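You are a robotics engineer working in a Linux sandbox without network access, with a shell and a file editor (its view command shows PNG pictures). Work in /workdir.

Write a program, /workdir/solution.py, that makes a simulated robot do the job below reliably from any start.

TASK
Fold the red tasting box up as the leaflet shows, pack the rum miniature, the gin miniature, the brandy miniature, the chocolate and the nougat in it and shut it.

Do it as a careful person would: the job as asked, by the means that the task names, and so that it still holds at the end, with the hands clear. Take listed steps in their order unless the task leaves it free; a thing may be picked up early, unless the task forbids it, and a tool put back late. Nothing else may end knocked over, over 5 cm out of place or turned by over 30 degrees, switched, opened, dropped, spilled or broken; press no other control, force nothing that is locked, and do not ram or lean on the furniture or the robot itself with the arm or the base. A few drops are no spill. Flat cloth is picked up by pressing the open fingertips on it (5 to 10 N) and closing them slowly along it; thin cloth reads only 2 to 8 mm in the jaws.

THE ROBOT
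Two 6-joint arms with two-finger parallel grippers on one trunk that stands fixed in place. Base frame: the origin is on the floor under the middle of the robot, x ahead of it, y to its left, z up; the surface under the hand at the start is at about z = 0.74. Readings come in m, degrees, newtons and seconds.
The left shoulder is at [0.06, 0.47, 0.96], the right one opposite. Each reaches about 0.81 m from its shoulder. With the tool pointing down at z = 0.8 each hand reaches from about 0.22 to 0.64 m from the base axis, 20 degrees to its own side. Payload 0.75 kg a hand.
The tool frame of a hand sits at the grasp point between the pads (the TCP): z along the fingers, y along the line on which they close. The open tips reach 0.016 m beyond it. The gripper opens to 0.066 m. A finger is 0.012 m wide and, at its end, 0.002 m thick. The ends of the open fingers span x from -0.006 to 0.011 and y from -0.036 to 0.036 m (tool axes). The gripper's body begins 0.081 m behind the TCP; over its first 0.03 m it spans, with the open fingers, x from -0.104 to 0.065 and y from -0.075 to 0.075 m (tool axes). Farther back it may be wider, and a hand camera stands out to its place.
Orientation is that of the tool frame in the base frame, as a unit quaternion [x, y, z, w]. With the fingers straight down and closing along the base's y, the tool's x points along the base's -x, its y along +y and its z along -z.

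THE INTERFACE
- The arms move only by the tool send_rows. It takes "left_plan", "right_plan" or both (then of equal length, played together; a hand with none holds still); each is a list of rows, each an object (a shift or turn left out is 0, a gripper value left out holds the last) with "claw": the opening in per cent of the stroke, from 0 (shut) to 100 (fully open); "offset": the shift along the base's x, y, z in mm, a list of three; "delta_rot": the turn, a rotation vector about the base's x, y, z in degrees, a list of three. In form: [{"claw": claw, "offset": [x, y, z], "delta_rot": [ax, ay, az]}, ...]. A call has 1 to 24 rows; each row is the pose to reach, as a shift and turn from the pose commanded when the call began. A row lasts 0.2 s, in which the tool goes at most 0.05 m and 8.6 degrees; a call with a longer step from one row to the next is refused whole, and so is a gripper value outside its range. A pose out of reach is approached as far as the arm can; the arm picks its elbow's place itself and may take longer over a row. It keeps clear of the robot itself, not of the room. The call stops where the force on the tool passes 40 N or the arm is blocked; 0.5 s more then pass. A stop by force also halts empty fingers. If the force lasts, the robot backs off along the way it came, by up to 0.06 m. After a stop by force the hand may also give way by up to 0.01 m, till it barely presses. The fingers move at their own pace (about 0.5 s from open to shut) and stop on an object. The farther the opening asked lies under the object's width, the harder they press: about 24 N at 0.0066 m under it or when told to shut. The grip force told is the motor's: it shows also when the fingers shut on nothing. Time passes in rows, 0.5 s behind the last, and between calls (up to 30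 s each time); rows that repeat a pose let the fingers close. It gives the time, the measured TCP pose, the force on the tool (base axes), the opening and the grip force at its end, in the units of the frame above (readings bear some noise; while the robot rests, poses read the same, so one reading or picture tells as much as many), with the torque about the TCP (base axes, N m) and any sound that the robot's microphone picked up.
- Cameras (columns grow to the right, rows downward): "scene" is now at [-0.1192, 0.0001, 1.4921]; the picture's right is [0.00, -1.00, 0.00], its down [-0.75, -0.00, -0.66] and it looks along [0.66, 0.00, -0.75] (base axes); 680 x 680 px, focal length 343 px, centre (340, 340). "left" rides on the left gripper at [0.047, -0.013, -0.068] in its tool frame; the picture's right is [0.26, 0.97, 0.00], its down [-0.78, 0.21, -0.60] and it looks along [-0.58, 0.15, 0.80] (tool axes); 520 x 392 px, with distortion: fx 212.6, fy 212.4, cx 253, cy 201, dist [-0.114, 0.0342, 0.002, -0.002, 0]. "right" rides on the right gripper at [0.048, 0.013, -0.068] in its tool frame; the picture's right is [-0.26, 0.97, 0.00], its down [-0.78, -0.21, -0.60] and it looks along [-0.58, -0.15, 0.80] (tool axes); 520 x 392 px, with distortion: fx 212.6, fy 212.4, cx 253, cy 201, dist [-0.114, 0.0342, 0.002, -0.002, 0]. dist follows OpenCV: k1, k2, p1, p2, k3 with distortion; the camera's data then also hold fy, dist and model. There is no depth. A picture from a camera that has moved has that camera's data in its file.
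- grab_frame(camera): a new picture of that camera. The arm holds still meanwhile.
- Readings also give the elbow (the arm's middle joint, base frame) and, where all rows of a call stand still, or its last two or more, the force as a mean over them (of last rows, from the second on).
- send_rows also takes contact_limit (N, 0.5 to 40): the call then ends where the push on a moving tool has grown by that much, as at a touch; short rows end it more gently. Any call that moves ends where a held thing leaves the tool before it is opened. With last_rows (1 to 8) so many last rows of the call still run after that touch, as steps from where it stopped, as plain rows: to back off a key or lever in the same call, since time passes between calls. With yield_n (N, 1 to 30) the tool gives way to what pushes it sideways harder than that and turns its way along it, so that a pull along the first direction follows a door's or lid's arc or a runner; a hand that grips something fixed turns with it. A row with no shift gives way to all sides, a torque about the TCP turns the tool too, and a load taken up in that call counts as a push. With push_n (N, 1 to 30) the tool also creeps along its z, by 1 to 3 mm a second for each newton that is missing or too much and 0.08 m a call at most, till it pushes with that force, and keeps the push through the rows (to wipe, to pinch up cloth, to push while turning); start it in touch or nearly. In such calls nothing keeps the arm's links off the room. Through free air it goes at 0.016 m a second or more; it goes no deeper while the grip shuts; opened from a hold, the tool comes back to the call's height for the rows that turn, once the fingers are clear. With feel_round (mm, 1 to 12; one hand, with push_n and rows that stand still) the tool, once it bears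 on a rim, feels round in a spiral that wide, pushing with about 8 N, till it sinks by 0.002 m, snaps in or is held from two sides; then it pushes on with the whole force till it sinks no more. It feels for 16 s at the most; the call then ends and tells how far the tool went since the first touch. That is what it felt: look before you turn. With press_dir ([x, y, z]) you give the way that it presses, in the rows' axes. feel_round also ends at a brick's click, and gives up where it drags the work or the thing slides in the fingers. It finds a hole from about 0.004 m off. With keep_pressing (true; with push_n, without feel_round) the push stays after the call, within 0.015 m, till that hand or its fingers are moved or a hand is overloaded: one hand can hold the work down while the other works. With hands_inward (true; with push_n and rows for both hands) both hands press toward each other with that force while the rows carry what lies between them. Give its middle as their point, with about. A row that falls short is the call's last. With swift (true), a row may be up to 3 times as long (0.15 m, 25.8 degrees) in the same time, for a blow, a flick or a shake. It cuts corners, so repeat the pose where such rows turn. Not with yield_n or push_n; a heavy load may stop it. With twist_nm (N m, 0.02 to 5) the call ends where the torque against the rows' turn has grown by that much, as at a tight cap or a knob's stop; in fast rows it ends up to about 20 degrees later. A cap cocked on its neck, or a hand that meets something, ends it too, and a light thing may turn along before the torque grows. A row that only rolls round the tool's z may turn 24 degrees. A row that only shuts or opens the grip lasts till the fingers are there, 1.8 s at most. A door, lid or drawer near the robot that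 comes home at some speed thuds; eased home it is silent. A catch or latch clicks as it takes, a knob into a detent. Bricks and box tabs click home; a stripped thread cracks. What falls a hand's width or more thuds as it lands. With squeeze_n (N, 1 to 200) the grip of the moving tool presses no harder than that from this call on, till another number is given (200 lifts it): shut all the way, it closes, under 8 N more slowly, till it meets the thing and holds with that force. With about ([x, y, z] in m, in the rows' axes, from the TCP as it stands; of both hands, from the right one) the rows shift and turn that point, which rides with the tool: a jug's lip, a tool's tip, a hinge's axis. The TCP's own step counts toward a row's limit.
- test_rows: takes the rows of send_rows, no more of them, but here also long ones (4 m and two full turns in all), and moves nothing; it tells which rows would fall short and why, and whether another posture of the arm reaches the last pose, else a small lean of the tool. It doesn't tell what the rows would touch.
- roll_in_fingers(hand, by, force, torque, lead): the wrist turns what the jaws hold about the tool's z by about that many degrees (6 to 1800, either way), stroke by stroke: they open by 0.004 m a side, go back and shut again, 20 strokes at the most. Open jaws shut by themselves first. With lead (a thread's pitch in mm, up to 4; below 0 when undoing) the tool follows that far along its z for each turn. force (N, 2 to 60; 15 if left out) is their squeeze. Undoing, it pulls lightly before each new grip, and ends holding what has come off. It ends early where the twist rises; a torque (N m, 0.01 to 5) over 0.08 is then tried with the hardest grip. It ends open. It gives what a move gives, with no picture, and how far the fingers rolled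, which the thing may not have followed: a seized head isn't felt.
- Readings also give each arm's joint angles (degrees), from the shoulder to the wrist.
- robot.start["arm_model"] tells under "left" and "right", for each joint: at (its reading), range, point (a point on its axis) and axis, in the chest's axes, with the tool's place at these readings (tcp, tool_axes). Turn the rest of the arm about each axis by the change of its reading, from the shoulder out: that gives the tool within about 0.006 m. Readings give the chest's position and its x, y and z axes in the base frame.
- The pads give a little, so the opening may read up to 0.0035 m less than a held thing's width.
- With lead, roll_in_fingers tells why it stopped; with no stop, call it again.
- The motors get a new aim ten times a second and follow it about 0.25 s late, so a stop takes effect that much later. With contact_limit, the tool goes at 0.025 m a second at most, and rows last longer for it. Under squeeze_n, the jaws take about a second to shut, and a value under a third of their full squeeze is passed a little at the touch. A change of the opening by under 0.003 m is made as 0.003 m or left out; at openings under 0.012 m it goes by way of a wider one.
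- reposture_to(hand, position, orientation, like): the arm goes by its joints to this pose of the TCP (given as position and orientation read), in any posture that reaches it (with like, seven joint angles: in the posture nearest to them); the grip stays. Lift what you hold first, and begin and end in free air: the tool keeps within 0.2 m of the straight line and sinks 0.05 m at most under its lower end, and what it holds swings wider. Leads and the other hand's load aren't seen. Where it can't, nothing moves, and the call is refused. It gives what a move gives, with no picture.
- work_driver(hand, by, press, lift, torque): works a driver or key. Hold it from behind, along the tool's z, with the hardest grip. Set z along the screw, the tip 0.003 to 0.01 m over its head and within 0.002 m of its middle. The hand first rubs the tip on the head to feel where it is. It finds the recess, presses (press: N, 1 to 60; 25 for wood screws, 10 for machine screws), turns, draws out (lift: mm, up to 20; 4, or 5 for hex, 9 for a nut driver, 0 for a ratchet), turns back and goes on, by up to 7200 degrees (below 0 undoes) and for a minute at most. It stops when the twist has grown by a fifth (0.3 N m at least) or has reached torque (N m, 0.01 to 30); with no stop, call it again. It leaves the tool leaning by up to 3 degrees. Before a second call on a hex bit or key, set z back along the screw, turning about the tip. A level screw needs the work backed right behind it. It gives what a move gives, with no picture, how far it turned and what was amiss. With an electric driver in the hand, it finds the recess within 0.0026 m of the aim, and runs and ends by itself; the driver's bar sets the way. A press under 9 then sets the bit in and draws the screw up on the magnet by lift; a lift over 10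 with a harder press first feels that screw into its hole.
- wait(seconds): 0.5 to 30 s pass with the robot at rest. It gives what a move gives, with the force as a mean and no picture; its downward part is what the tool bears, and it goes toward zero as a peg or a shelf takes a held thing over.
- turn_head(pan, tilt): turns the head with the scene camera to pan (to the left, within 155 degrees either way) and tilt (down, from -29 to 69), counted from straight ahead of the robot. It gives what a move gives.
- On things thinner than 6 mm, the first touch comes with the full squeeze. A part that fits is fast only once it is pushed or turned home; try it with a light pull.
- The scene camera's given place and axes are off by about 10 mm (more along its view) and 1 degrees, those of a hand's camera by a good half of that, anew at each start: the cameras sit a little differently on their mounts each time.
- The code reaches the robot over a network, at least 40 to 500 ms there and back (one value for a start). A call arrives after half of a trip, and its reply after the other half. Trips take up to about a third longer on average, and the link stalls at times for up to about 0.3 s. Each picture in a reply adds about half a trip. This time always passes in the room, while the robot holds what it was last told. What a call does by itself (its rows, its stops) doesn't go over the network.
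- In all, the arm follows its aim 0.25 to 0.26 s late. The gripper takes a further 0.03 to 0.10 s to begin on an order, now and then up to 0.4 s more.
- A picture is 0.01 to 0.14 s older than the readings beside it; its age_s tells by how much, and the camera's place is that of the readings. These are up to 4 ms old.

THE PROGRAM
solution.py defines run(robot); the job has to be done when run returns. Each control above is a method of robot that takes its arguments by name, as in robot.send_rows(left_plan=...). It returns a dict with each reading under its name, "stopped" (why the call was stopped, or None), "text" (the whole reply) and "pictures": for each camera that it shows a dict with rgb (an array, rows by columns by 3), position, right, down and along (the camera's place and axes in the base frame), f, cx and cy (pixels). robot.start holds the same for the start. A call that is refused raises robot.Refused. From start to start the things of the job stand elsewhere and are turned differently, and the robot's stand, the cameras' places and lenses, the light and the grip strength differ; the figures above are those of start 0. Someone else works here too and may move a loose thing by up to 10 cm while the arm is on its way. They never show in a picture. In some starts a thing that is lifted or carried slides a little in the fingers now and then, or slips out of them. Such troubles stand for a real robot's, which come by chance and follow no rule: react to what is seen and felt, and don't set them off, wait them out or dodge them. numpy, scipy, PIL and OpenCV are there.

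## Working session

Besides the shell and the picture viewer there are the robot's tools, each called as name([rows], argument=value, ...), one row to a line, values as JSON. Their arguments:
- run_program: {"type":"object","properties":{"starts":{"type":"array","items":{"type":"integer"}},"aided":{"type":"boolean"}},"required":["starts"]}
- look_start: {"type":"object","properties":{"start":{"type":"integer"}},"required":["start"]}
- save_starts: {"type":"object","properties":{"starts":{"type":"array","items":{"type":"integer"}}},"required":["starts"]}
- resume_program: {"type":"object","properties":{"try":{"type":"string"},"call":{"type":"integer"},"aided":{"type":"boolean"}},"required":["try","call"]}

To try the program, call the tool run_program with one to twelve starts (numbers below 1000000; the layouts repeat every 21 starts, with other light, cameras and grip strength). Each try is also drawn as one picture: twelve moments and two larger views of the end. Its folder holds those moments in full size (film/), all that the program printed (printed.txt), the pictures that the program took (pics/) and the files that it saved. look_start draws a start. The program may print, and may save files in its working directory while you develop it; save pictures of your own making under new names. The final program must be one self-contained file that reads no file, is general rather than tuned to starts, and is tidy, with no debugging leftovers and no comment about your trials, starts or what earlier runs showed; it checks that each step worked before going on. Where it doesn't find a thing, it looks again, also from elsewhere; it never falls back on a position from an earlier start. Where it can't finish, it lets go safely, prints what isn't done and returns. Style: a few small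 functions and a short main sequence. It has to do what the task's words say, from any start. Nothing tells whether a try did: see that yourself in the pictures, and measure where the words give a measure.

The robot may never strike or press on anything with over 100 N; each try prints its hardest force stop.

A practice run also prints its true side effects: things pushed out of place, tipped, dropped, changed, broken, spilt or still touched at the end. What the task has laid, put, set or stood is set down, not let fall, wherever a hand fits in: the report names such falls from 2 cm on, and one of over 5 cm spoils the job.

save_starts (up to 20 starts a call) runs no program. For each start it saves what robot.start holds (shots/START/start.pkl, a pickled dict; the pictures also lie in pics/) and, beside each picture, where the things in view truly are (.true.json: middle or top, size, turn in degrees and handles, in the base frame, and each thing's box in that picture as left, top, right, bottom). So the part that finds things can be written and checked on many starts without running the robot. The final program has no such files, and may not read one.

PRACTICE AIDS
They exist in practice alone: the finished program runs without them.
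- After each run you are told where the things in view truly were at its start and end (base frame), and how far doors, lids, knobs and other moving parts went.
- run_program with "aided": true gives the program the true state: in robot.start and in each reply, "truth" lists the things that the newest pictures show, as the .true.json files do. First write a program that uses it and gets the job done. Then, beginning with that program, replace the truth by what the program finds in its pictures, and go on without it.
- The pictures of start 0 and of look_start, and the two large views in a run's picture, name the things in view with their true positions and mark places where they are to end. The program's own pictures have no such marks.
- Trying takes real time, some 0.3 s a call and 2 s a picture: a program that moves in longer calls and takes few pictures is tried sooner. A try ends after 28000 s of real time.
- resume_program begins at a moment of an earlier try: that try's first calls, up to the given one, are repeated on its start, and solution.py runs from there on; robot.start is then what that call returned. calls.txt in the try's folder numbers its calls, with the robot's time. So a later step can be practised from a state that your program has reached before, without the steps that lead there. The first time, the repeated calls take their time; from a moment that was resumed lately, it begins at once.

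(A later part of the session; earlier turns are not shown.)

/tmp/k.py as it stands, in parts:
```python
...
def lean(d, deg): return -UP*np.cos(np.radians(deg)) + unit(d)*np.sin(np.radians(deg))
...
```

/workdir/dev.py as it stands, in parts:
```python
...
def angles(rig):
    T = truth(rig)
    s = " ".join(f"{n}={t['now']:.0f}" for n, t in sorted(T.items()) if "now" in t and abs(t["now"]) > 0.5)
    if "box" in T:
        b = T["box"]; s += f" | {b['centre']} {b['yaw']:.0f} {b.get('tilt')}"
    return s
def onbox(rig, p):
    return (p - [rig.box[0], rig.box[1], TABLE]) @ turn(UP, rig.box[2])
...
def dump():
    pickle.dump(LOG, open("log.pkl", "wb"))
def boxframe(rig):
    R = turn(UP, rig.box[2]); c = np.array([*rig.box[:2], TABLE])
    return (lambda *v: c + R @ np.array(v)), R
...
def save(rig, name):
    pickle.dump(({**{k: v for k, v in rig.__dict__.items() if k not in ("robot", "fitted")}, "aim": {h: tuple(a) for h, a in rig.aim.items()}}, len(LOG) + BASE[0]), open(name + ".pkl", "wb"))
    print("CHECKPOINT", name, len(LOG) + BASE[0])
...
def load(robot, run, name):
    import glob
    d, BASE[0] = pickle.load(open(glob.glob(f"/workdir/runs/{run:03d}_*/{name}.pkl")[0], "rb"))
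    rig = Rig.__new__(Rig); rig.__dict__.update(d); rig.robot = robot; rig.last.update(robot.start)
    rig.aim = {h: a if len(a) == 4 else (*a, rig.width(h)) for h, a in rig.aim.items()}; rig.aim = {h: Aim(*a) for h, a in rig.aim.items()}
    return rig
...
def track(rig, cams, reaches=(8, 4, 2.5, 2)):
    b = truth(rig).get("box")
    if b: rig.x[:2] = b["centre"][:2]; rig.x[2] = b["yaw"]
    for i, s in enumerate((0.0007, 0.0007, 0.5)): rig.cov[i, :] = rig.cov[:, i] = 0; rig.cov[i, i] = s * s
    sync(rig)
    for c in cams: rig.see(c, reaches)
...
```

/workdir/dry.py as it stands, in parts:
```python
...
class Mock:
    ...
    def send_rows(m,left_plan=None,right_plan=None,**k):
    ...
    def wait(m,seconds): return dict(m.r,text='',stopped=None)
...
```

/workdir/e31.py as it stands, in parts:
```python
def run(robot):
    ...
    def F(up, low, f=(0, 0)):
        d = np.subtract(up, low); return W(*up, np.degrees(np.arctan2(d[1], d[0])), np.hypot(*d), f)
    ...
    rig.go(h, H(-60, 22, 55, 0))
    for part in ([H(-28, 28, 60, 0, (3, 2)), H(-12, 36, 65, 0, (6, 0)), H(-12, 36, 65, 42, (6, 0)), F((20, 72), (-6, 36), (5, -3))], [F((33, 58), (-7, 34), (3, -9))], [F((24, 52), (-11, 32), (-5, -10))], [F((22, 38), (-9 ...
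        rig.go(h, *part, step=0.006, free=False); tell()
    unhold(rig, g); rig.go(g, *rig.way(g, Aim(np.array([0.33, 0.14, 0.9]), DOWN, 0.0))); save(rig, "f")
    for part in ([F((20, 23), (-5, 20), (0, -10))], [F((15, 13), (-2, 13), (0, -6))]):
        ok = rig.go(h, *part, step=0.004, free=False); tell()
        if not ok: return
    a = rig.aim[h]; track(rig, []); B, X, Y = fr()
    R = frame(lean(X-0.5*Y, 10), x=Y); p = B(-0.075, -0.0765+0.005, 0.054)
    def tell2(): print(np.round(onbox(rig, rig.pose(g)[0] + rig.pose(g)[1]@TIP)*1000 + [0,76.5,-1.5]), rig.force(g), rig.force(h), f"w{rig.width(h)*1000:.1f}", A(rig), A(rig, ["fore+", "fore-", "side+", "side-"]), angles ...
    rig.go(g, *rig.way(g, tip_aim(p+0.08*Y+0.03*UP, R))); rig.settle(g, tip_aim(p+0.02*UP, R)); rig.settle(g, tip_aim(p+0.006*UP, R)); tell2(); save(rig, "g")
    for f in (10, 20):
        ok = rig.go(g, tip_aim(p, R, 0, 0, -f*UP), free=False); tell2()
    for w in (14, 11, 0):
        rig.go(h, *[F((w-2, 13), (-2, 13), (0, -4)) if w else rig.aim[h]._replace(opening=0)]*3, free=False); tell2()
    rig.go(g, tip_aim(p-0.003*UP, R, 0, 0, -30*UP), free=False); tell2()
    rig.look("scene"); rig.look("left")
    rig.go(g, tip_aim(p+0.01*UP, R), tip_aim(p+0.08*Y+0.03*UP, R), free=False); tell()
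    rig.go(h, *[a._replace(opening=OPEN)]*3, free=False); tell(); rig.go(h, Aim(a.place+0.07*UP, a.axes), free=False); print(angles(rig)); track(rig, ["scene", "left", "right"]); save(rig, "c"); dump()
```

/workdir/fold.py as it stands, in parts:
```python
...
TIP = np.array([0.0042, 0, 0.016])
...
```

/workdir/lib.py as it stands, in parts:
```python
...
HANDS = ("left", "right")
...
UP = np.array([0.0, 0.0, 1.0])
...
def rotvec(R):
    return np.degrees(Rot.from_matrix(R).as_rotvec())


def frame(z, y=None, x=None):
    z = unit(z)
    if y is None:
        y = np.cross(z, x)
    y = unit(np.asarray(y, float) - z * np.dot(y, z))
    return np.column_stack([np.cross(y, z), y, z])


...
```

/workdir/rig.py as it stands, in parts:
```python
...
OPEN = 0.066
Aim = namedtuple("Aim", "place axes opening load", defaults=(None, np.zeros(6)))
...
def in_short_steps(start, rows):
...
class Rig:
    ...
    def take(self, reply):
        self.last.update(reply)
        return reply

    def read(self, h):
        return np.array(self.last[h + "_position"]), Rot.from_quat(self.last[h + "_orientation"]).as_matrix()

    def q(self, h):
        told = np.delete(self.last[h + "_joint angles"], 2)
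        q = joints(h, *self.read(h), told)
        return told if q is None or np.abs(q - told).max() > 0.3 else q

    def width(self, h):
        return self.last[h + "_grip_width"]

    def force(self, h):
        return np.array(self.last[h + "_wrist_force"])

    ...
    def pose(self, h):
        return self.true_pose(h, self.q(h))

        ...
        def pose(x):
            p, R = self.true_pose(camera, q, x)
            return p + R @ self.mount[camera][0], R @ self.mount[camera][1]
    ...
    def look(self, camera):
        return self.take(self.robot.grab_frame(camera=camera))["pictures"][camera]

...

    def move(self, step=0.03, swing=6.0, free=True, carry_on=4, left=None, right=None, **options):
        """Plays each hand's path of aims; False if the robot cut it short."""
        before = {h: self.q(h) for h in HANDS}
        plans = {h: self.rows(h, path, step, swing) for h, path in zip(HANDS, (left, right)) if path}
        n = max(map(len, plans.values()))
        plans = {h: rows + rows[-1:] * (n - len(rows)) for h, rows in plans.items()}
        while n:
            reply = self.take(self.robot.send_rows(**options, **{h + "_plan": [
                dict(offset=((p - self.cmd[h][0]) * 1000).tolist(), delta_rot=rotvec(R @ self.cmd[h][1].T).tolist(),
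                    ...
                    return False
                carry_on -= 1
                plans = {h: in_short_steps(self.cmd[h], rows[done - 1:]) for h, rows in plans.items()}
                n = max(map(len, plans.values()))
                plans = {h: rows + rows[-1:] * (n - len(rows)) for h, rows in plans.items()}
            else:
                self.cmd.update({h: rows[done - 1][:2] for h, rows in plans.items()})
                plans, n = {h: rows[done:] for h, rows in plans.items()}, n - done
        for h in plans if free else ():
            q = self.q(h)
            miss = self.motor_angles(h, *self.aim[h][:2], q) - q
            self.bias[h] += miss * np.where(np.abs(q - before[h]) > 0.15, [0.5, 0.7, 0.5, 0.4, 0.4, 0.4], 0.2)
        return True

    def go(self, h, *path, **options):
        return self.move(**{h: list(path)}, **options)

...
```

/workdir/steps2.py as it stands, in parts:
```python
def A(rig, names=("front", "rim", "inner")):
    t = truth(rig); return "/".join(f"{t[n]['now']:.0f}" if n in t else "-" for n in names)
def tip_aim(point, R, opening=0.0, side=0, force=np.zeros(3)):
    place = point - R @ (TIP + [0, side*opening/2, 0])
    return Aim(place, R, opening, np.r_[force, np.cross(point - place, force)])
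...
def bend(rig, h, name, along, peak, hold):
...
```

resume_program(try="041_start8", call=225, aided=true)

```text
start 8: the program ran to its end; ended at 536 s after 37 calls; force stops 0; side effects: none; picture: runs/047_start8/film.png
truly, at the start (base frame, m): red tasting box middle [0.461, -0.058, 0.741], turned 7.0 degrees; rum miniature middle [0.403, -0.472, 0.75], turned -166.0 degrees; red tasting box inside top [0.46, -0.056, 0.743], turned 7.0 degrees; gin miniature middle [0.594, -0.274, 0.75], turned -63.0 degrees; brandy miniature middle [0.32, -0.268, 0.75], turned 177.0 degrees; chocolate middle [0.566, 0.335, 0.749], turned 4.0 degrees; nougat middle [0.46, 0.41, 0.749], turned 108.0 degrees; red tasting box left front ear middle [0.348, -0.175, 0.741], turned to -0.0 degrees (shut 90.0, open 0.0); red tasting box left back ear middle [0.324, 0.026, 0.741], turned to 0.0 degrees (shut 90.0, open 0.0); red tasting box left lid wing middle [0.322, 0.126, 0.741], turned to 0.0 degrees (shut 90.0, open 0.0); red tasting box inner wall middle [0.479, -0.212, 0.741], turned to -0.0 degrees (shut 90.0, open 0.0); red tasting box wall top middle [0.476, -0.185, 0.741], turned to -0.0 degrees (shut 90.0, open 0.0); red tasting box back wall middle [0.449, 0.042, 0.741], turned to -0.0 degrees (shut 90.0, open 0.0); red tasting box lid middle [0.437, 0.137, 0.741], turned to 0.0 degrees (shut 90.0, open 0.0); red tasting box front wall middle [0.473, -0.158, 0.741], turned to -0.0 degrees (shut 90.0, open 0.0); red tasting box left side middle [0.336, -0.073, 0.741], turned to 0.0 degrees (shut 90.0, open 0.0)
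truly, at the end (base frame, m): red tasting box middle [0.371, 0.023, 0.742], turned 3.0 degrees; rum miniature middle [0.403, -0.472, 0.75], turned -166.0 degrees; red tasting box inside top [0.371, 0.025, 0.743], turned 3.0 degrees; gin miniature middle [0.594, -0.274, 0.75], turned -63.0 degrees; brandy miniature middle [0.287, -0.292, 0.75], turned -122.0 degrees; chocolate middle [0.566, 0.335, 0.749], turned 4.0 degrees; nougat middle [0.46, 0.41, 0.749], turned 108.0 degrees; red tasting box left front ear middle [0.299, -0.057, 0.77], turned to 84.1 degrees (shut 90.0, open 0.0); red tasting box right front ear middle [0.452, -0.049, 0.769], turned to 84.3 degrees (shut 90.0, open 0.0); red tasting box inner wall middle [0.376, -0.062, 0.796], turned to 72.3 degrees (shut 90.0, open 0.0); red tasting box wall top middle [0.377, -0.083, 0.783], turned to 32.1 degrees (shut 90.0, open 0.0); red tasting box front wall middle [0.376, -0.068, 0.761], turned to 51.9 degrees (shut 90.0, open 0.0); red tasting box right side middle [0.476, 0.029, 0.765], turned to 81.7 degrees (shut 90.0, open 0.0); red tasting box left side middle [0.266, 0.018, 0.765], turned to 81.0 degrees (shut 90.0, open 0.0); red tasting box right back ear middle [0.446, 0.102, 0.769], turned to 85.4 degrees (shut 90.0, open 0.0); red tasting box left back ear middle [0.289, 0.095, 0.769], turned to 84.3 degrees (shut 90.0, open 0.0)
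truly, parts that move: red tasting box left front ear turns from 90 (shut) to 0 (open) degrees: -0 at the start, -0 to 108.5 on the way, 84.1 at the end; red tasting box left back ear turns from 90 (shut) to 0 (open) degrees: 0 at the start, 0 to 84.5 on the way, 84.3 at the end; red tasting box left lid wing turns from 90 (shut) to 0 (open) degrees: 0 at the start, 0 to 0 on the way, 0 at the end; red tasting box inner wall turns from 90 (shut) to 0 (open) degrees: -0 at the start, -0 to 123.5 on the way, 72.3 at the end; red tasting box wall top turns from 90 (shut) to 0 (open) degrees: -0 at the start, -0 to 59.3 on the way, 32.1 at the end; red tasting box back wall turns from 90 (shut) to 0 (open) degrees: -0 at the start, -0.9 to -0 on the way, -0 at the end; red tasting box lid turns from 90 (shut) to 0 (open) degrees: 0 at the start, 0 to 0 on the way, -0 at the end; red tasting box front wall turns from 90 (shut) to 0 (open) degrees: -0 at the start, -0 to 93.6 on the way, 51.9 at the end
[21. 71.] [-5. 35.] [-1.9 -4.2 -1.5] g0 92/9/42 -/96/80/79  [0.359, 0.023, 0.741] 1 0
[32. 54.] [-7. 31.] [-6.1 -7.9 11.5] g0 94/19/70 -/108/80/79  [0.359, 0.023, 0.741] 1 0
[29. 54.] [-7. 33.] [ 1.7  6.5 13. ] g6 91/18/74 -/105/80/80  [0.359, 0.023, 0.741] 1 0
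[29. 52.] [-3. 41.] [-9.6 -7.1 23.7] g2 92/18/78 -/106/80/81  [0.359, 0.023, 0.741] 1 0
CHECKPOINT f 232
[20. 22.] [-6. 19.] [-6.3 -6.1 15. ] g7 90/30/118 -/90/86/-  [0.361, 0.019, 0.741] 1 0
[13. 15.] [-4. 15.] [-4.5 -5.3  9.4] g6 90/42/123 -/90/87/-  [0.363, 0.02, 0.741] 1 0
STOP stopped in row 8 (right hand): the held thing left the tool; the commanded pose is now the measured one []
[-75.   6.  56.] [-1.2  3.   0.8] [ 1.   0.5 -0.5] w15.8 90/46/123 -/90/88/88  [0.363, 0.02, 0.742] 1 0
CHECKPOINT g 246
[-75.   6.  56.] [-1.6  3.7 15.2] [ 1.5  0.3 -0.9] w15.8 90/47/122 -/90/88/88  [0.363, 0.02, 0.742] 1 0
[-75.   5.  56.] [ 0.5 -1.8 26.8] [ 0.1 -0.9  0.6] w15.2 90/50/121 -/90/88/88  [0.363, 0.02, 0.743] 1 1
STOP stopped in row 3 (right hand): the held thing left the tool; the commanded pose is now the measured one []
[-75.   6.  55.] [-0.9  1.2  3.6] [-3.1 -1.5 -3.7] w12.9 90/56/118 -/90/88/88  [0.364, 0.019, 0.743] 1 1
STOP stopped in row 3 (right hand): the held thing left the tool; the commanded pose is now the measured one []
[-75.   5.  56.] [-0.5  0.1  0.4] [ 0.8  2.3 -1. ] w14.5 90/52/119 -/90/88/88  [0.367, 0.017, 0.743] 1 1
[-75.   5.  56.] [-0.6 -0.5 -0.3] [ 4.2  5.3 -0.2] w8.3 91/58/121 -/90/88/88  [0.368, 0.02, 0.744] 1 1
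[-75.   5.  55.] [ 1.6 -2.  12.6] [ 3.5  4.4 -1.6] w8.3 90/59/120 -/90/88/88  [0.368, 0.02, 0.744] 1 1
STOP None ['left hand out of reach, approached as far as the arm can: row 6 (row 6: the arm would meet the other arm; short by 0.009 m and 1.0 degrees)']
[ 7. 16.] [-1. 16.] [2.9 3.7 0.1] g19 90/59/120 -/90/88/88  [0.368, 0.02, 0.744] 1 1
STOP None ['right hand out of reach, approached as far as the arm can: row 1 (row 1: the arm would meet the other arm; short by 0.019 m and 1.0 degrees)']
[36. 17.] [-30.  17.] [ 3.2  5.  -1.6] g0 56/32/72 -/84/82/81  [0.368, 0.016, 0.742] 1 0
fore-=84 front=52 hind+=85 hind-=84 inner=72 rim=32 side+=82 side-=81 | [0.371, 0.023, 0.742] 3 0
CHECKPOINT c 262
```

```bash
cd /workdir && for r in 035 036 038 039 040 041; do echo "== $r"; cut -c1-170 runs/${r}_*/printed.txt | grep -v "^see" | head -22; done; ls runs/047_start8 runs/047_start8/pics | tr '\n' ' '
```

```text
== 035
14 w55 -0/10/10; 28 w48 -0/13/21; 38 w47 -0/10/35; after fore-=89 inner=16 rim=1 side+=82 side-=81 | [0.345, -0.007, 0.742] 1 0
CHECKPOINT a 180
hold [-15.4  14.6   7. ] [24.9 15.2  7.5] F [-4.4  7.2 29.9] g 0.4 w 40.3 fore+=84 fore-=89 hind+=89 hind-=87 inner=16 rim=1 side+=82 side-=81 
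[  -0.4 -163.5   26.1] [  -0.4 -163.5   26.1] F [-4.1 -6.9 -1.3] g 22.3 w 0.0 fore+=84 front=3 hind+=89 hind-=87 inner=31 rim=9 side+=82 side-=81 
[   2.2 -117.1   75.4] [   2.2 -117.1   75.4] F [-1.3 -4.2  0.4] g 21.7 w 0.0 fore+=84 front=46 hind+=89 hind-=87 inner=32 rim=11 side+=82 side-=81 
[  1.8 -78.9  82.3] [  1.8 -78.9  82.3] F [-3.3 -5.2  1.3] g 22.3 w 0.0 fore+=87 fore-=89 front=76 hind+=89 hind-=87 inner=28 rim=9 side+=81 
[  1.8 -59.2  79.9] [  1.8 -59.2  79.9] F [-1.9 -4.4  3.1] g 21.7 w 0.0 fore+=91 fore-=91 front=91 hind+=89 hind-=87 inner=28 rim=9 side+=81 
[  1.8 -44.   65.5] [  1.8 -44.   65.5] F [-3.3 -5.8  6.9] g 22.0 w 0.0 fore+=109 fore-=109 front=93 hind+=89 hind-=87 inner=41 rim=28 side+=81 
[  2.1 -40.8  55.5] [  2.1 -40.8  55.5] F [ -7.3 -12.5  20.3] g 22.4 w 0.0 fore+=109 fore-=110 front=93 hind+=89 hind-=87 inner=46 rim=41 side+=81 
CHECKPOINT b 197
[  1.1 -33.5  50.9] [  1.4 -88.3  51.2] F [-2.6 -0.4  9.3] g 0.0 w 54.8 fore+=108 fore-=109 front=92 hind-=87 inner=54 rim=43 side+=84 side-=84 
[  1.3 -35.2  49.3] [  1.7 -88.7  49.5] F [-5.1 -4.7 32.7] g 3.2 w 53.5 fore+=108 fore-=109 front=92 hind-=87 inner=57 rim=42 side+=85 side-=85 
STOP stopped in row 3 (right hand): the force on the tool passed its limit at 40 N (the readings are from after the stop); the commanded pose is now the measured one []
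[  4.1 -42.   48.7] [  4.3 -82.3  48.8] F [-0.7 -1.2  4. ] g 0.3 w 40.3 fore+=108 fore-=108 front=91 hind-=87 inner=60 rim=42 side+=85 side-=86 
[  5.3 -50.5  15.3] [  5.2 -77.9  15.3] F [1.2 2.  4.4] g 0.1 w 27.4 fore+=89 fore-=89 front=88 hind-=87 inner=89 rim=42 side+=84 side-=84 
[  6.1 -64.8  11.7] [  6.1 -76.   11.7] F [ 3.7  6.3 -2.2] g 0.2 w 11.2 fore+=85 fore-=88 front=52 hind-=87 inner=44 rim=22 side+=82 side-=81 
[  5.8 -70.5  12. ] [  5.8 -70.5  12. ] F [ 3.1  4.9 -2.8] g 20.8 w 0.0 fore+=85 fore-=88 front=52 hind-=87 inner=44 rim=22 side+=82 side-=81 
fore+=85 fore-=88 front=52 hind+=89 inner=44 rim=22 side+=82 side-=81 | [0.351, -0.061, 0.742] 1 0
CHECKPOINT c 211
== 036
grip w2.0; carried  [0.361, -0.049, 0.742] -1 0
134 w2.0; 135 w16 6.7; 128 w22 20.3; 116 w25 17.3; held 114; -> 81  [0.34, -0.054, 0.742] 0 0
carried  [0.393, -0.069, 0.743] 0 1
grip w2.0; 134 w2.0; 123 w14 9.3; 107 w20 17.4; 96 w24 15.5; held 96; -> 81  [0.414, -0.067, 0.742] 1 0
carried  [0.35, -0.022, 0.742] 0 0
CHECKPOINT a 144
fore+ w2.0; -> 84/82
fore- w2.0; -> 84/81
hind+ w2.3; -> 86/82
hind- w2.0; -> 85/81
CHECKPOINT b 189
rim: w56 11/10; w36 2/-1; -> 3/-0  [0.354, -0.006, 0.742] -1 0
rim: w54 14/9; w49 22/14; w48 21/27; -> 5/10  [0.355, 0.018, 0.742] 0 0
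[18. 80.] [-2.7 -4.9  2.5] w0 89/16/23 89/90/81/-  [0.357, 0.013, 0.741] 0 0
[34. 65.] [-1.  -5.3  4.9] w0 93/35/33 105/104/80/-  [0.357, 0.013, 0.741] 0 0
[37. 54.] [ -8.  -12.1  20.6] w0 93/33/56 105/103/80/-  [0.357, 0.013, 0.741] 0 0
CHECKPOINT f 226
[12. 47.] [-3.4 -2.2  5.4] w55 85/38/70 89/92/82/83  [0.359, -0.034, 0.741] -1 0
[14. 33.] [ 0.7  2.9 12.5] w52 91/35/90 93/93/84/84  [0.359, -0.034, 0.741] -1 0
[10. 12.] [-0.1  1.1  4.8] w40 88/35/98 89/89/84/84  [0.358, -0.04, 0.741] -1 0
[5. 6.] [0.2 1.2 1.4] w28 58/17/60 86/86/83/83  [0.358, -0.05, 0.741] -1 0
[-1.  6.] [ 3.4  5.9 -2.6] w11 52/17/50 84/84/82/81  [0.358, -0.05, 0.741] -1 0
== 038
rim: w54 10/10; w48 16/17; w48 15/30; -> 1/11  [0.357, 0.018, 0.742] 0 0
rim: w50 6/22; w47 8/36; w46 8/46; -> 4/29  [0.356, 0.028, 0.742] 1 0
CHECKPOINT a 211
STOP None ['left hand out of reach, approached as far as the arm can: row 17 (row 17: the arm would meet the other arm; short by 0.008 m and 4.0 degrees)']
[15. 80.] [-1.1 -5.3  4.2] w0 67/15/61 85/84/81/-  [0.364, 0.015, 0.741] 2 0
[24. 62.] [-0.9 -4.2  4. ] w0 68/16/84 85/85/81/-  [0.364, 0.015, 0.741] 2 0
[27. 56.] [-2.2 -2.2 10.8] w0 70/15/91 87/89/81/-  [0.364, 0.015, 0.741] 2 0
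CHECKPOINT f 220
[50. 70.] [ 0.   8.9 17.7] w39 66/14/99 86/86/84/-  [0.364, 0.014, 0.741] 2 0
[48. 63.] [-7.  -0.2 27. ] w39 62/14/108 88/88/90/-  [0.364, 0.014, 0.741] 2 0
[38. 54.] [-9.6 -8.7 32.5] w26 62/13/108 92/92/91/91  [0.365, 0.015, 0.741] 2 0
[34. 50.] [-11.5 -11.9  34.3] w20 63/13/108 96/96/91/91  [0.366, 0.017, 0.741] 2 0
[28. 48.] [-9.8 -8.2 32.9] w11 64/13/108 100/100/91/91  [0.368, 0.019, 0.741] 2 0
[22. 47.] [-7.5 -8.3 31.2] w0 64/13/108 103/103/91/91  [0.37, 0.024, 0.741] 2 0
CHECKPOINT g 228
STOP stopped in row 4 (right hand): the force on the tool passed its limit at 40 N (the readings are from after the stop); the commanded pose is now the measured one []
[24. 48.] [2.5 1.9 2.1] w0 62/12/108 91/91/90/90  [0.37, 0.027, 0.741] 2 0
fore+=84 fore-=84 front=32 hind+=85 hind-=84 inner=64 rim=4 side-=81 | [0.372, 0.056, 0.742] 2 0
CHECKPOINT c 236
== 039
[-72.  40.] [ 1.6 -1.2  0.3] w0 g22 12/8/40 -/83/82/81  [0.358, 0.024, 0.741] 1 0
[-18.  85.] [ -5.1 -12.5   9.9] w41 g3 49/10/45 84/83/82/-  [0.358, 0.024, 0.741] 1 0
[17. 97.] [-3.4 -8.9 17.5] w45 g1 92/-0/12 101/100/80/-  [0.358, 0.024, 0.741] 1 0
[31. 90.] [-2.3 -4.1 13.2] w45 g5 92/4/24 103/102/80/-  [0.359, 0.024, 0.741] 1 0
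[41. 80.] [-6.6 -6.1 26.6] w44 g28 93/9/36 106/105/80/-  [0.359, 0.024, 0.741] 1 0
CHECKPOINT f 225
[48. 69.] [-6.9 -6.3 31. ] w44 g28 95/13/44 123/119/80/-  [0.359, 0.024, 0.741] 1 0
[52. 62.] [-8.2 -5.6 33.7] w44 g28 96/15/50 131/122/78/75  [0.359, 0.024, 0.741] 1 0
[52. 59.] [-7.5 -5.3 33.2] w44 g28 97/15/53 130/121/77/74  [0.359, 0.024, 0.741] 1 0
[51. 57.] [-7.5 -3.5 31.1] w44 g28 95/15/58 118/111/77/74  [0.359, 0.024, 0.741] 1 0
[51. 57.] [-7.4 -3.7 32.1] w44 g28 95/15/58 118/111/77/74  [0.359, 0.024, 0.741] 1 0
CHECKPOINT g 232
STOP stopped in row 4 (right hand): the force on the tool passed its limit at 42 N (the readings are from after the stop); the commanded pose is now the measured one []
[52. 57.] [2.6 2.2 3.6] w44 g28 96/14/57 121/112/76/73  [0.359, 0.024, 0.741] 1 0
back=4 fore+=93 fore-=99 front=90 hind-=84 inner=61 lid=4 rim=12 side+=77 side-=74 | [0.368, -0.005, 0.758] 0 9
CHECKPOINT c 240
== 040
[-30.  49.] [-70.   5.] [-2.8 -2.2  1.7] g0 0/4/29 84/83/82/-  [0.357, 0.025, 0.741] 1 0
[-7. 96.] [-40.  47.] [ 0.4 -5.2 -2.2] g1 44/9/38 84/83/82/-  [0.357, 0.025, 0.741] 1 0
[ 34. 105.] [ 2. 56.] [-4.6 -9.1  9.8] g0 93/6/29 107/106/80/-  [0.357, 0.025, 0.741] 1 0
[-85.  23.] [-87.  21.] [ -8.6 -24.   16.1] g28 -0/0/33 84/-/80/78  [0.363, 0.029, 0.741] 3 0
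CHECKPOINT e 225
STOP stopped in row 5 (left hand): the force on the tool passed its limit at 45 N (the readings are from after the stop); the commanded pose is now the measured one []
[-79.  22.] [-80.  21.] [ 2.1  1.5 -1.7] g28 0/2/32 84/-/80/78  [0.366, 0.032, 0.741] 4 0
[ 9. 77.] [-8. 38.] [-3.  -2.6  2.2] g1 44/2/25 84/84/80/78  [0.361, 0.058, 0.742] 1 0
[22. 72.] [-2. 37.] [-0.7 -1.1 -2.6] g0 42/2/25 84/84/80/78  [0.361, 0.065, 0.742] 1 0
[22. 44.] [-11.  23.] [-3.5 -4.3  2. ] g0 26/2/25 84/84/80/78  [0.36, 0.068, 0.742] 1 0
CHECKPOINT f 229
[18. 23.] [-15.  15.] [-2.8 -3.4  1.4] g0 26/3/25 84/84/80/78  [0.361, 0.072, 0.742] 1 0
[12. 14.] [-12.  11.] [-3.5 -4.7  3.1] g1 19/7/38 84/84/80/78  [0.362, 0.078, 0.742] 1 0
[10. 14.] [-8. 13.] [-4.4 -5.4  3.3] g2 18/10/47 84/84/80/78  [0.362, 0.077, 0.742] 1 0
[ 7. 15.] [-4. 15.] [-4.5 -5.1  3.6] g3 19/12/51 84/84/80/78  [0.362, 0.076, 0.742] 1 0
[ 4. 17.] [-1. 17.] [-4.2 -4.1  4. ] g28 19/20/53 84/84/80/78  [0.362, 0.077, 0.742] 2 0
CHECKPOINT g 236
[1. 1.] [-4.  1.] [ 1.2  1.9 15.4] g28 0/40/53 84/84/80/78  [0.362, 0.077, 0.742] 2 0
fore+=84 fore-=84 front=20 hind+=85 hind-=84 inner=29 rim=18 side+=80 | [0.362, 0.078, 0.742] 2 0
CHECKPOINT c 244
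== 041
[-30.  48.] [-70.   4.] [-2.8 -2.3  1.7] g0 0/4/29 84/83/82/-  [0.358, 0.024, 0.741] 1 0
[-6. 97.] [-39.  47.] [ 0.9 -5.  -2.9] g1 45/9/38 84/83/82/-  [0.359, 0.024, 0.741] 1 0
[ 30. 105.] [-4. 56.] [-3.2 -5.5  5.7] g0 86/6/30 89/89/81/-  [0.359, 0.024, 0.741] 1 0
[-62.  20.] [-62.  20.] [-3.  -2.2  3.3] g22 47/4/29 84/84/81/-  [0.359, 0.023, 0.741] 1 0
CHECKPOINT e 225
[-14.  36.] [-14.  36.] [-2.2 -4.3  1.1] g22 74/4/29 86/86/80/-  [0.359, 0.023, 0.741] 1 0
[ 7. 77.] [-10.  39.] [-0.4 -2.4 -3.4] g0 86/5/30 89/89/80/-  [0.359, 0.023, 0.741] 1 0
[21. 72.] [-2. 37.] [-1.7 -1.4 -1.3] g0 91/9/41 91/91/80/-  [0.359, 0.023, 0.741] 1 0
[29. 53.] [-4. 31.] [-4.4 -5.5 12. ] g2 92/18/76 98/97/80/-  [0.359, 0.023, 0.741] 1 0
CHECKPOINT f 229
[32. 49.] [-1. 39.] [-10.3 -13.5  26.3] g0 92/17/81 98/97/80/-  [0.359, 0.023, 0.741] 1 0
[24. 28.] [-1. 25.] [-6.  -6.5 19.8] g13 89/27/114 90/90/85/85  [0.359, 0.024, 0.741] 1 0
[20. 25.] [-1. 24.] [-6.7 -7.  17.5] g22 90/33/117 90/90/86/86  [0.359, 0.024, 0.741] 1 0
[12. 20.] [-1. 20.] [-6.1 -5.2 13.1] g12 90/46/123 90/90/87/87  [0.36, 0.025, 0.741] 1 0
[ 9. 19.] [ 1. 19.] [-1.4 -1.7 10.1] g27 91/56/122 90/90/88/88  [0.361, 0.026, 0.742] 1 0
CHECKPOINT g 236
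[10. 17.] [ 1. 17.] [-4.  -3.4 32.8] g27 90/59/120 90/90/88/88  [0.361, 0.026, 0.742] 1 0
back=3 fore+=87 fore-=87 front=70 hind+=86 hind-=84 inner=79 rim=33 side+=85 side-=85 | [0.364, 0.017, 0.758] 1 7
CHECKPOINT c 244
runs/047_start8: 001_s.jpg 002_l.jpg 003_r.jpg c.pkl calls.txt f.pkl film film.png g.pkl log.pkl pics printed.txt solution.py  runs/047_start8/pics: 304_scene.json 304_scene.png 305_left.json 305_left.png 309_scene.json 309_scene.png 310_left.json 310_left.png 311_right.json 311_right.png 
```

```bash
cd /workdir
python3 - <<'E'
s=open('rig.py').read()
old=s[s.index("    def move(self"):s.index("        for h in plans if free else ():")]
new='''    def send(self, plans, retries=6, **options):
        """Plays rows of commanded poses; goes on where card merely slid through the fingers. False if cut short."""
        n = max(map(len, plans.values()))
        plans = {h: rows + rows[-1:] * (n - len(rows)) for h, rows in plans.items()}
        reply = self.take(self.robot.send_rows(**options, **{h + "_plan": [
            dict(offset=((p - self.cmd[h][0]) * 1000).tolist(), delta_rot=rotvec(R @ self.cmd[h][1].T).tolist(),
                 claw=float(np.clip(100 * opening / OPEN, 0, 100))) for p, R, opening in rows[:24]]
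            for h, rows in plans.items()}))
        if not reply["stopped"] and "out of reach" not in reply["text"]:
            self.cmd.update({h: rows[:24][-1][:2] for h, rows in plans.items()})
            return n <= 24 or self.send({h: rows[24:] for h, rows in plans.items()}, retries, **options)
        print("STOP", (reply["stopped"] or "")[:70], [l for l in reply["text"].split("\\n") if "reach" in l])
        row = re.search(r"row (\\d+)", reply["stopped"] or "")
        rest = {h: [(*self.cmd[h], self.aim[h].opening)] for h in HANDS if row}
        rest.update({h: rows[(int(row[1]) if row else min(n, 24)) - 1:] for h, rows in plans.items()})
        self.cmd.update({h: self.read(h) for h in rest})
        if retries and "held thing" in (reply["stopped"] or ""):
            return self.send({h: in_short_steps(self.cmd[h], rows) for h, rows in rest.items()}, retries - 1)
        self.aim.update({h: Aim(*self.pose(h), rows[0][2]) for h, rows in rest.items()})
        return False

    def move(self, step=0.03, swing=6.0, free=True, left=None, right=None, **options):
        """Plays each hand's path of aims; False if the robot cut it short."""
        before = {h: self.q(h) for h in HANDS}
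        plans = {h: self.rows(h, path, step, swing) for h, path in zip(HANDS, (left, right)) if path}
        if not self.send(plans, **options):
            return False
'''
s=s.replace(old,new)
open('rig.py','w').write(s)
s=open('e31.py').read()
s=s.replace("lean(X-0.5*Y, 10)","lean(X-0.2*Y, 20)").replace("p+0.08*Y+0.03*UP","p+0.05*Y+0.03*UP-0.03*X")
old=s[s.index("    for f in (10, 20):"):s.index('    rig.look("scene")')]
new='''    for f in (10, 22):
        ok = rig.go(g, tip_aim(p, R, 0, 0, -f*UP), free=False); tell2()
    rig.go(h, *[F((8, 13), (-2, 13), (0, -4))._replace(opening=0)]*6, free=False, squeeze_n=8); tell2()
    for f in (27, 31):
        ok = rig.go(g, tip_aim(p-0.002*UP, R, 0, 0, -f*UP), free=False); tell2()
    rig.take(robot.wait(seconds=5)); tell2()
'''
s=s.replace(old,new)
open('e32.py','w').write(s)
E
./mk steps.py steps2.py steps3.py steps4.py e32.py && echo ok
```

```text
ok
```

resume_program(try="041_start8", call=225, aided=true)

```text
start 8: the program ran to its end; ended at 539 s after 36 calls; force stops 0; side effects: none; picture: runs/048_start8/film.png
truly, at the start (base frame, m): red tasting box middle [0.461, -0.058, 0.741], turned 7.0 degrees; rum miniature middle [0.403, -0.472, 0.75], turned -166.0 degrees; red tasting box inside top [0.46, -0.056, 0.743], turned 7.0 degrees; gin miniature middle [0.594, -0.274, 0.75], turned -63.0 degrees; brandy miniature middle [0.32, -0.268, 0.75], turned 177.0 degrees; chocolate middle [0.566, 0.335, 0.749], turned 4.0 degrees; nougat middle [0.46, 0.41, 0.749], turned 108.0 degrees; red tasting box left front ear middle [0.348, -0.175, 0.741], turned to -0.0 degrees (shut 90.0, open 0.0); red tasting box left back ear middle [0.324, 0.026, 0.741], turned to 0.0 degrees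 (shut 90.0, open 0.0); red tasting box left lid wing middle [0.322, 0.126, 0.741], turned to 0.0 degrees (shut 90.0, open 0.0); red tasting box inner wall middle [0.479, -0.212, 0.741], turned to -0.0 degrees (shut 90.0, open 0.0); red tasting box wall top middle [0.476, -0.185, 0.741], turned to -0.0 degrees (shut 90.0, open 0.0); red tasting box back wall middle [0.449, 0.042, 0.741], turned to -0.0 degrees (shut 90.0, open 0.0); red tasting box lid middle [0.437, 0.137, 0.741], turned to 0.0 degrees (shut 90.0, open 0.0); red tasting box front wall middle [0.473, -0.158, 0.741], turned to -0.0 degrees (shut 90.0, open 0.0); red tasting box left side middle [0.336, -0.073, 0.741], turned to 0.0 degrees (shut 90.0, open 0.0)
truly, at the end (base frame, m): red tasting box middle [0.371, 0.027, 0.742], turned 2.0 degrees; rum miniature middle [0.403, -0.472, 0.75], turned -166.0 degrees; red tasting box inside top [0.371, 0.028, 0.743], turned 2.0 degrees; gin miniature middle [0.594, -0.274, 0.75], turned -63.0 degrees; brandy miniature middle [0.287, -0.292, 0.75], turned -122.0 degrees; chocolate middle [0.566, 0.335, 0.749], turned 4.0 degrees; nougat middle [0.46, 0.41, 0.749], turned 108.0 degrees; red tasting box left side middle [0.266, 0.023, 0.765], turned to 81.0 degrees (shut 90.0, open 0.0); red tasting box right front ear middle [0.45, -0.046, 0.769], turned to 84.3 degrees (shut 90.0, open 0.0); red tasting box inner wall middle [0.375, -0.058, 0.794], turned to 73.0 degrees (shut 90.0, open 0.0); red tasting box wall top middle [0.375, -0.08, 0.783], turned to 34.8 degrees (shut 90.0, open 0.0); red tasting box front wall middle [0.375, -0.065, 0.761], turned to 51.9 degrees (shut 90.0, open 0.0); red tasting box right side middle [0.476, 0.031, 0.765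], turned to 81.7 degrees (shut 90.0, open 0.0); red tasting box right back ear middle [0.447, 0.105, 0.769], turned to 85.4 degrees (shut 90.0, open 0.0); red tasting box back wall middle [0.367, 0.127, 0.742], turned to -0.0 degrees (shut 90.0, open 0.0); red tasting box left lid wing middle [0.248, 0.221, 0.742], turned to 0.0 degrees (shut 90.0, open 0.0)
truly, parts that move: red tasting box left front ear turns from 90 (shut) to 0 (open) degrees: -0 at the start, -0 to 108.9 on the way, 84.1 at the end; red tasting box left back ear turns from 90 (shut) to 0 (open) degrees: 0 at the start, 0 to 84.5 on the way, 84.3 at the end; red tasting box left lid wing turns from 90 (shut) to 0 (open) degrees: 0 at the start, 0 to 0 on the way, 0 at the end; red tasting box inner wall turns from 90 (shut) to 0 (open) degrees: -0 at the start, -0 to 124.3 on the way, 73 at the end; red tasting box wall top turns from 90 (shut) to 0 (open) degrees: -0 at the start, -0 to 65.7 on the way, 34.8 at the end; red tasting box back wall turns from 90 (shut) to 0 (open) degrees: -0 at the start, -1 to -0 on the way, -0 at the end; red tasting box lid turns from 90 (shut) to 0 (open) degrees: 0 at the start, 0 to 0 on the way, -0 at the end; red tasting box front wall turns from 90 (shut) to 0 (open) degrees: -0 at the start, -0 to 93.7 on the way, 51.9 at the end
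[21. 71.] [-4. 35.] [-1.7 -4.  -1.4] g0 92/9/42 -/96/80/79  [0.359, 0.023, 0.741] 1 0
[32. 54.] [-7. 31.] [-5.8 -7.3 10.7] g0 94/19/70 -/109/80/79  [0.359, 0.023, 0.741] 1 0
[29. 54.] [-7. 33.] [ 1.8  6.3 12.6] g5 91/18/74 -/106/80/80  [0.359, 0.023, 0.741] 1 0
[29. 52.] [-2. 41.] [-10.8  -8.5  24.7] g2 92/19/78 -/106/80/81  [0.359, 0.023, 0.741] 1 0
CHECKPOINT f 232
STOP stopped in row 3 (right hand): the held thing left the tool; the comma []
STOP stopped in row 1 (right hand): the held thing left the tool; the comma []
[20. 19.] [-6. 16.] [-5.6 -6.   5.2] g2 90/26/124 -/90/86/-  [0.362, 0.019, 0.741] 1 0
[16. 16.] [-3. 16.] [-6.  -7.5  6.2] g8 90/38/124 -/90/87/-  [0.365, 0.022, 0.741] 1 0
[-73.   8.  57.] [0.3 3.5 2.3] [-3.3 -5.3  6. ] w17.5 90/40/124 -/90/88/88  [0.366, 0.022, 0.742] 1 0
CHECKPOINT g 247
[-73.   7.  56.] [-1.3  6.3 17.1] [-4.4 -4.6  4.4] w17.8 90/40/123 -/90/88/88  [0.366, 0.022, 0.742] 2 0
[-73.   6.  56.] [-2.3 10.2 26.1] [-2.6 -3.7  2.9] w17.5 90/41/123 -/90/88/88  [0.366, 0.022, 0.743] 2 1
[-73.   6.  56.] [-1.5  8.3 26.9] [-5.5 -4.5  2.2] w14.2 90/48/122 -/90/88/88  [0.366, 0.022, 0.743] 2 1
STOP  ["left hand out of reach, approached as far as the arm can: row 1 (row 1: the arm would meet the robot's body; short by 0.006 m and 0.0 degrees)"]
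[-73.   7.  56.] [-2.   7.9 27. ] [-3.2 -0.9  2.4] w13.9 90/50/121 -/90/88/88  [0.366, 0.022, 0.743] 2 1
STOP  ["left hand out of reach, approached as far as the arm can: row 1 (row 1: the arm would meet the robot's body; short by 0.013 m and 1.0 degrees)"]
[-73.   7.  55.] [-1.9  7.7 26.1] [-2.9 -1.5  2. ] w11.9 90/54/121 -/90/88/88  [0.366, 0.022, 0.743] 2 1
[-72.   7.  55.] [ 0.   3.7 25.3] [-2.4 -1.8  2.2] w8.9 90/65/115 -/90/88/88  [0.365, 0.022, 0.742] 3 1
[10. 14.] [ 1. 14.] [-3.5 -3.3  1.9] g6 90/63/117 -/90/88/88  [0.367, 0.024, 0.742] 1 0
[39. 10.] [-27.  11.] [ 5.6  7.3 -2.4] g0 56/35/73 -/84/82/81  [0.369, 0.021, 0.742] 1 0
fore-=84 front=52 hind+=85 hind-=84 inner=73 rim=35 side+=82 side-=81 | [0.371, 0.027, 0.742] 2 0
CHECKPOINT c 261
```

```bash
cd /workdir && ls runs/048_start8/pics | tr '\n' ' ' && python3 - <<'E'
import cv2, glob, numpy as np
f=sorted(glob.glob('runs/048_start8/pics/*.png'))
s=cv2.imread(f[0]); l=cv2.imread(f[1])
s=cv2.resize(s[280:440,260:473],None,fx=3.675,fy=3.675,interpolation=cv2.INTER_CUBIC)[:588]
l=cv2.resize(l,None,fx=1.5,fy=1.5,interpolation=cv2.INTER_CUBIC)
cv2.imwrite('v/a.png',np.hstack([s[:588],l[:588]]))
E
```

```text
303_scene.json 303_scene.png 304_left.json 304_left.png 308_scene.json 308_scene.png 309_left.json 309_left.png 310_right.json 310_right.png 
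```

View /workdir/v/a.png

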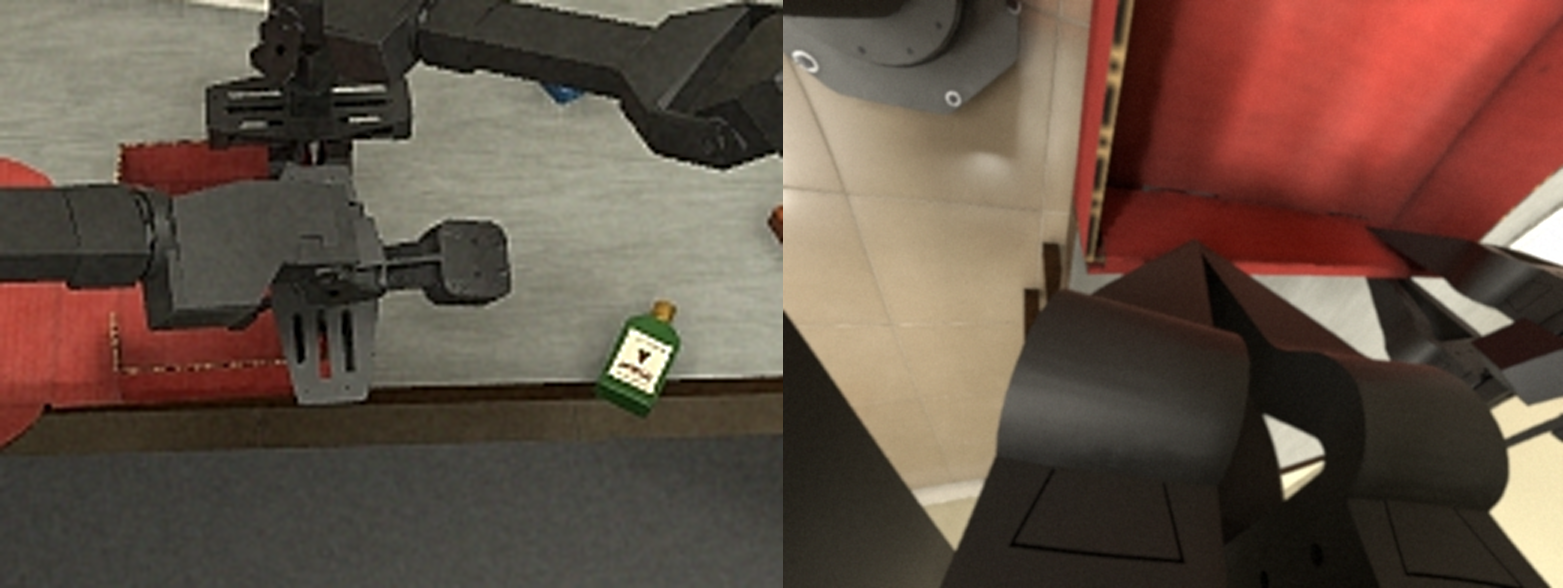

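```bash
cd /workdir
cat > e33.py <<'E'
def run(robot):
    rig = load(robot, 48, "g"); track(rig, []); h, g = "right", "left"; x0 = 0.06
    B, RB = boxframe(rig); X, Y = RB[:,0], RB[:,1]
    R = frame(lean(X-0.2*Y, 11), x=Y); p = B(-0.072, -0.0765+0.005, 0.054)
    def tell2(): print(np.round(onbox(rig, rig.pose(g)[0] + rig.pose(g)[1]@TIP)*1000 + [0,76.5,-1.5]), rig.force(g), rig.force(h), f"w{rig.width(h)*1000:.1f} g{rig.last[h+'_grasp_force']:.0f}", A(rig), A(rig, ["fore+", "fore-", "side+", "side-"]), angles(rig).split("|")[-1])
    rig.go(g, tip_aim(p+0.006*UP, R)); a = rig.aim[h]
    for f in (24, 31):
        ok = rig.go(g, tip_aim(p, R, 0, 0, -f*UP + 2*Y), free=False); tell2()
    rig.go(h, *[a._replace(opening=0)]*10, free=False, squeeze_n=9); tell2()
    for k in range(2): rig.take(robot.wait(seconds=5)); tell2()
    rig.go(h, *[a._replace(opening=0)]*10, free=False, squeeze_n=4); tell2()
    rig.go(h, *[a._replace(opening=0.012)]*5, free=False, squeeze_n=200); tell2()
    rig.go(h, *[a._replace(opening=0)]*10, free=False, squeeze_n=9); tell2()
    rig.look("right")
    rig.go(g, tip_aim(p+0.01*UP, R), tip_aim(p+0.05*Y+0.03*UP-0.03*X, R), free=False); tell2()
    rig.go(h, *[a._replace(opening=OPEN)]*3, free=False, squeeze_n=200); rig.go(h, Aim(a.place+0.07*UP, a.axes), free=False); print(angles(rig)); save(rig, "c"); dump()
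E
./mk steps.py steps2.py steps3.py steps4.py e33.py && echo ok
```

```text
ok
```

resume_program(try="048_start8", call=247, aided=true)

```text
start 8: the program ran to its end; ended at 552 s after 14 calls; force stops 1, the hardest at 42 N; side effects: none; picture: runs/049_start8/film.png
truly, at the start (base frame, m): red tasting box middle [0.461, -0.058, 0.741], turned 7.0 degrees; rum miniature middle [0.403, -0.472, 0.75], turned -166.0 degrees; red tasting box inside top [0.46, -0.056, 0.743], turned 7.0 degrees; gin miniature middle [0.594, -0.274, 0.75], turned -63.0 degrees; brandy miniature middle [0.32, -0.268, 0.75], turned 177.0 degrees; chocolate middle [0.566, 0.335, 0.749], turned 4.0 degrees; nougat middle [0.46, 0.41, 0.749], turned 108.0 degrees; red tasting box left front ear middle [0.348, -0.175, 0.741], turned to -0.0 degrees (shut 90.0, open 0.0); red tasting box left back ear middle [0.324, 0.026, 0.741], turned to 0.0 degrees (shut 90.0, open 0.0); red tasting box left lid wing middle [0.322, 0.126, 0.741], turned to 0.0 degrees (shut 90.0, open 0.0); red tasting box inner wall middle [0.479, -0.212, 0.741], turned to -0.0 degrees (shut 90.0, open 0.0); red tasting box wall top middle [0.476, -0.185, 0.741], turned to -0.0 degrees (shut 90.0, open 0.0); red tasting box back wall middle [0.449, 0.042, 0.741], turned to -0.0 degrees (shut 90.0, open 0.0); red tasting box lid middle [0.437, 0.137, 0.741], turned to 0.0 degrees (shut 90.0, open 0.0); red tasting box front wall middle [0.473, -0.158, 0.741], turned to -0.0 degrees (shut 90.0, open 0.0); red tasting box left side middle [0.336, -0.073, 0.741], turned to 0.0 degrees (shut 90.0, open 0.0)
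truly, at the end (base frame, m): red tasting box middle [0.366, 0.027, 0.742], turned 1.0 degrees; rum miniature middle [0.403, -0.472, 0.75], turned -166.0 degrees; red tasting box inside top [0.366, 0.029, 0.743], turned 1.0 degrees; gin miniature middle [0.594, -0.274, 0.75], turned -63.0 degrees; brandy miniature middle [0.287, -0.292, 0.75], turned -122.0 degrees; chocolate middle [0.566, 0.335, 0.749], turned 4.0 degrees; red tasting box left side middle [0.262, 0.025, 0.766], turned to 84.1 degrees (shut 90.0, open 0.0); red tasting box inner wall middle [0.367, -0.055, 0.792], turned to 70.2 degrees (shut 90.0, open 0.0); red tasting box left front ear middle [0.292, -0.051, 0.768], turned to 83.1 degrees (shut 90.0, open 0.0); red tasting box wall top middle [0.368, -0.078, 0.783], turned to 43.0 degrees (shut 90.0, open 0.0); red tasting box front wall middle [0.368, -0.064, 0.761], turned to 52.7 degrees (shut 90.0, open 0.0); red tasting box right side middle [0.47, 0.03, 0.766], turned to 84.1 degrees (shut 90.0, open 0.0); red tasting box left back ear middle [0.287, 0.102, 0.768], turned to 84.4 degrees (shut 90.0, open 0.0); red tasting box right back ear middle [0.441, 0.105, 0.768], turned to 85.4 degrees (shut 90.0, open 0.0); red tasting box back wall middle [0.363, 0.128, 0.742], turned to -0.0 degrees (shut 90.0, open 0.0); red tasting box left lid wing middle [0.246, 0.224, 0.742], turned to 0.0 degrees (shut 90.0, open 0.0)
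truly, parts that move: red tasting box left front ear turns from 90 (shut) to 0 (open) degrees: -0 at the start, -0 to 108.9 on the way, 83.1 at the end; red tasting box left back ear turns from 90 (shut) to 0 (open) degrees: 0 at the start, 0 to 84.5 on the way, 84.4 at the end; red tasting box left lid wing turns from 90 (shut) to 0 (open) degrees: 0 at the start, 0 to 0 on the way, 0 at the end; red tasting box inner wall turns from 90 (shut) to 0 (open) degrees: -0 at the start, -0 to 124.3 on the way, 70.2 at the end; red tasting box wall top turns from 90 (shut) to 0 (open) degrees: -0 at the start, -0 to 77.9 on the way, 43 at the end; red tasting box back wall turns from 90 (shut) to 0 (open) degrees: -0 at the start, -0.1 to 0.2 on the way, -0 at the end; red tasting box lid turns from 90 (shut) to 0 (open) degrees: 0 at the start, 0 to 0 on the way, -0 at the end; red tasting box front wall turns from 90 (shut) to 0 (open) degrees: -0 at the start, -0 to 93.7 on the way, 52.7 at the end
STOP stopped in row 5 (right hand): the held thing left the tool; the comma []
[-77.   4.  56.] [-1.  -4.1 29.6] [0.2 0.5 3. ] w17.5 g2 90/53/113 -/90/88/88  [0.365, 0.023, 0.742] 2 0
[-77.   4.  54.] [-1.6  1.3 33.5] [ 1.5 -0.4  3.5] w17.2 g2 89/78/91 -/90/88/88  [0.365, 0.023, 0.742] 2 0
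[-77.   4.  54.] [-1.1  1.3 35.8] [2.  1.4 4.7] w16.5 g8 89/78/91 -/90/88/88  [0.365, 0.023, 0.742] 2 0
[-77.   4.  54.] [-1.5  2.5 35. ] [0.6 1.2 6.2] w16.5 g8 89/78/91 -/90/88/88  [0.365, 0.023, 0.742] 2 0
[-77.   4.  54.] [-1.1  1.3 35.1] [0.6 0.8 4.6] w16.5 g8 89/78/91 -/90/88/88  [0.365, 0.023, 0.742] 2 0
[-77.   4.  54.] [-2.3  1.8 35.4] [-2.6 -3.7  2.7] w16.8 g4 89/78/90 -/90/88/88  [0.365, 0.023, 0.742] 2 0
STOP stopped in row 1 (left hand): the force on the tool passed its limit a []
[-73.   5.  55.] [-0.2  2.7 -0.6] [2.1 1.5 0.7] w9.6 g2 90/69/110 -/90/88/88  [0.367, 0.026, 0.742] 2 0
[-74.   5.  55.] [-0.6  3.7  0.6] [ 2.2  2.4 -1.9] w8.9 g8 90/70/110 -/90/88/88  [0.364, 0.026, 0.742] 1 0
[-107.   48.   87.] [ 1.7 -7.3 -1.3] [ 1.1  1.5 -1.3] w8.9 g8 90/70/110 -/90/88/88  [0.364, 0.026, 0.742] 1 0
fore-=83 front=53 hind-=84 inner=70 rim=43 side+=84 side-=84 | [0.366, 0.027, 0.742] 1 0
CHECKPOINT c 261
```

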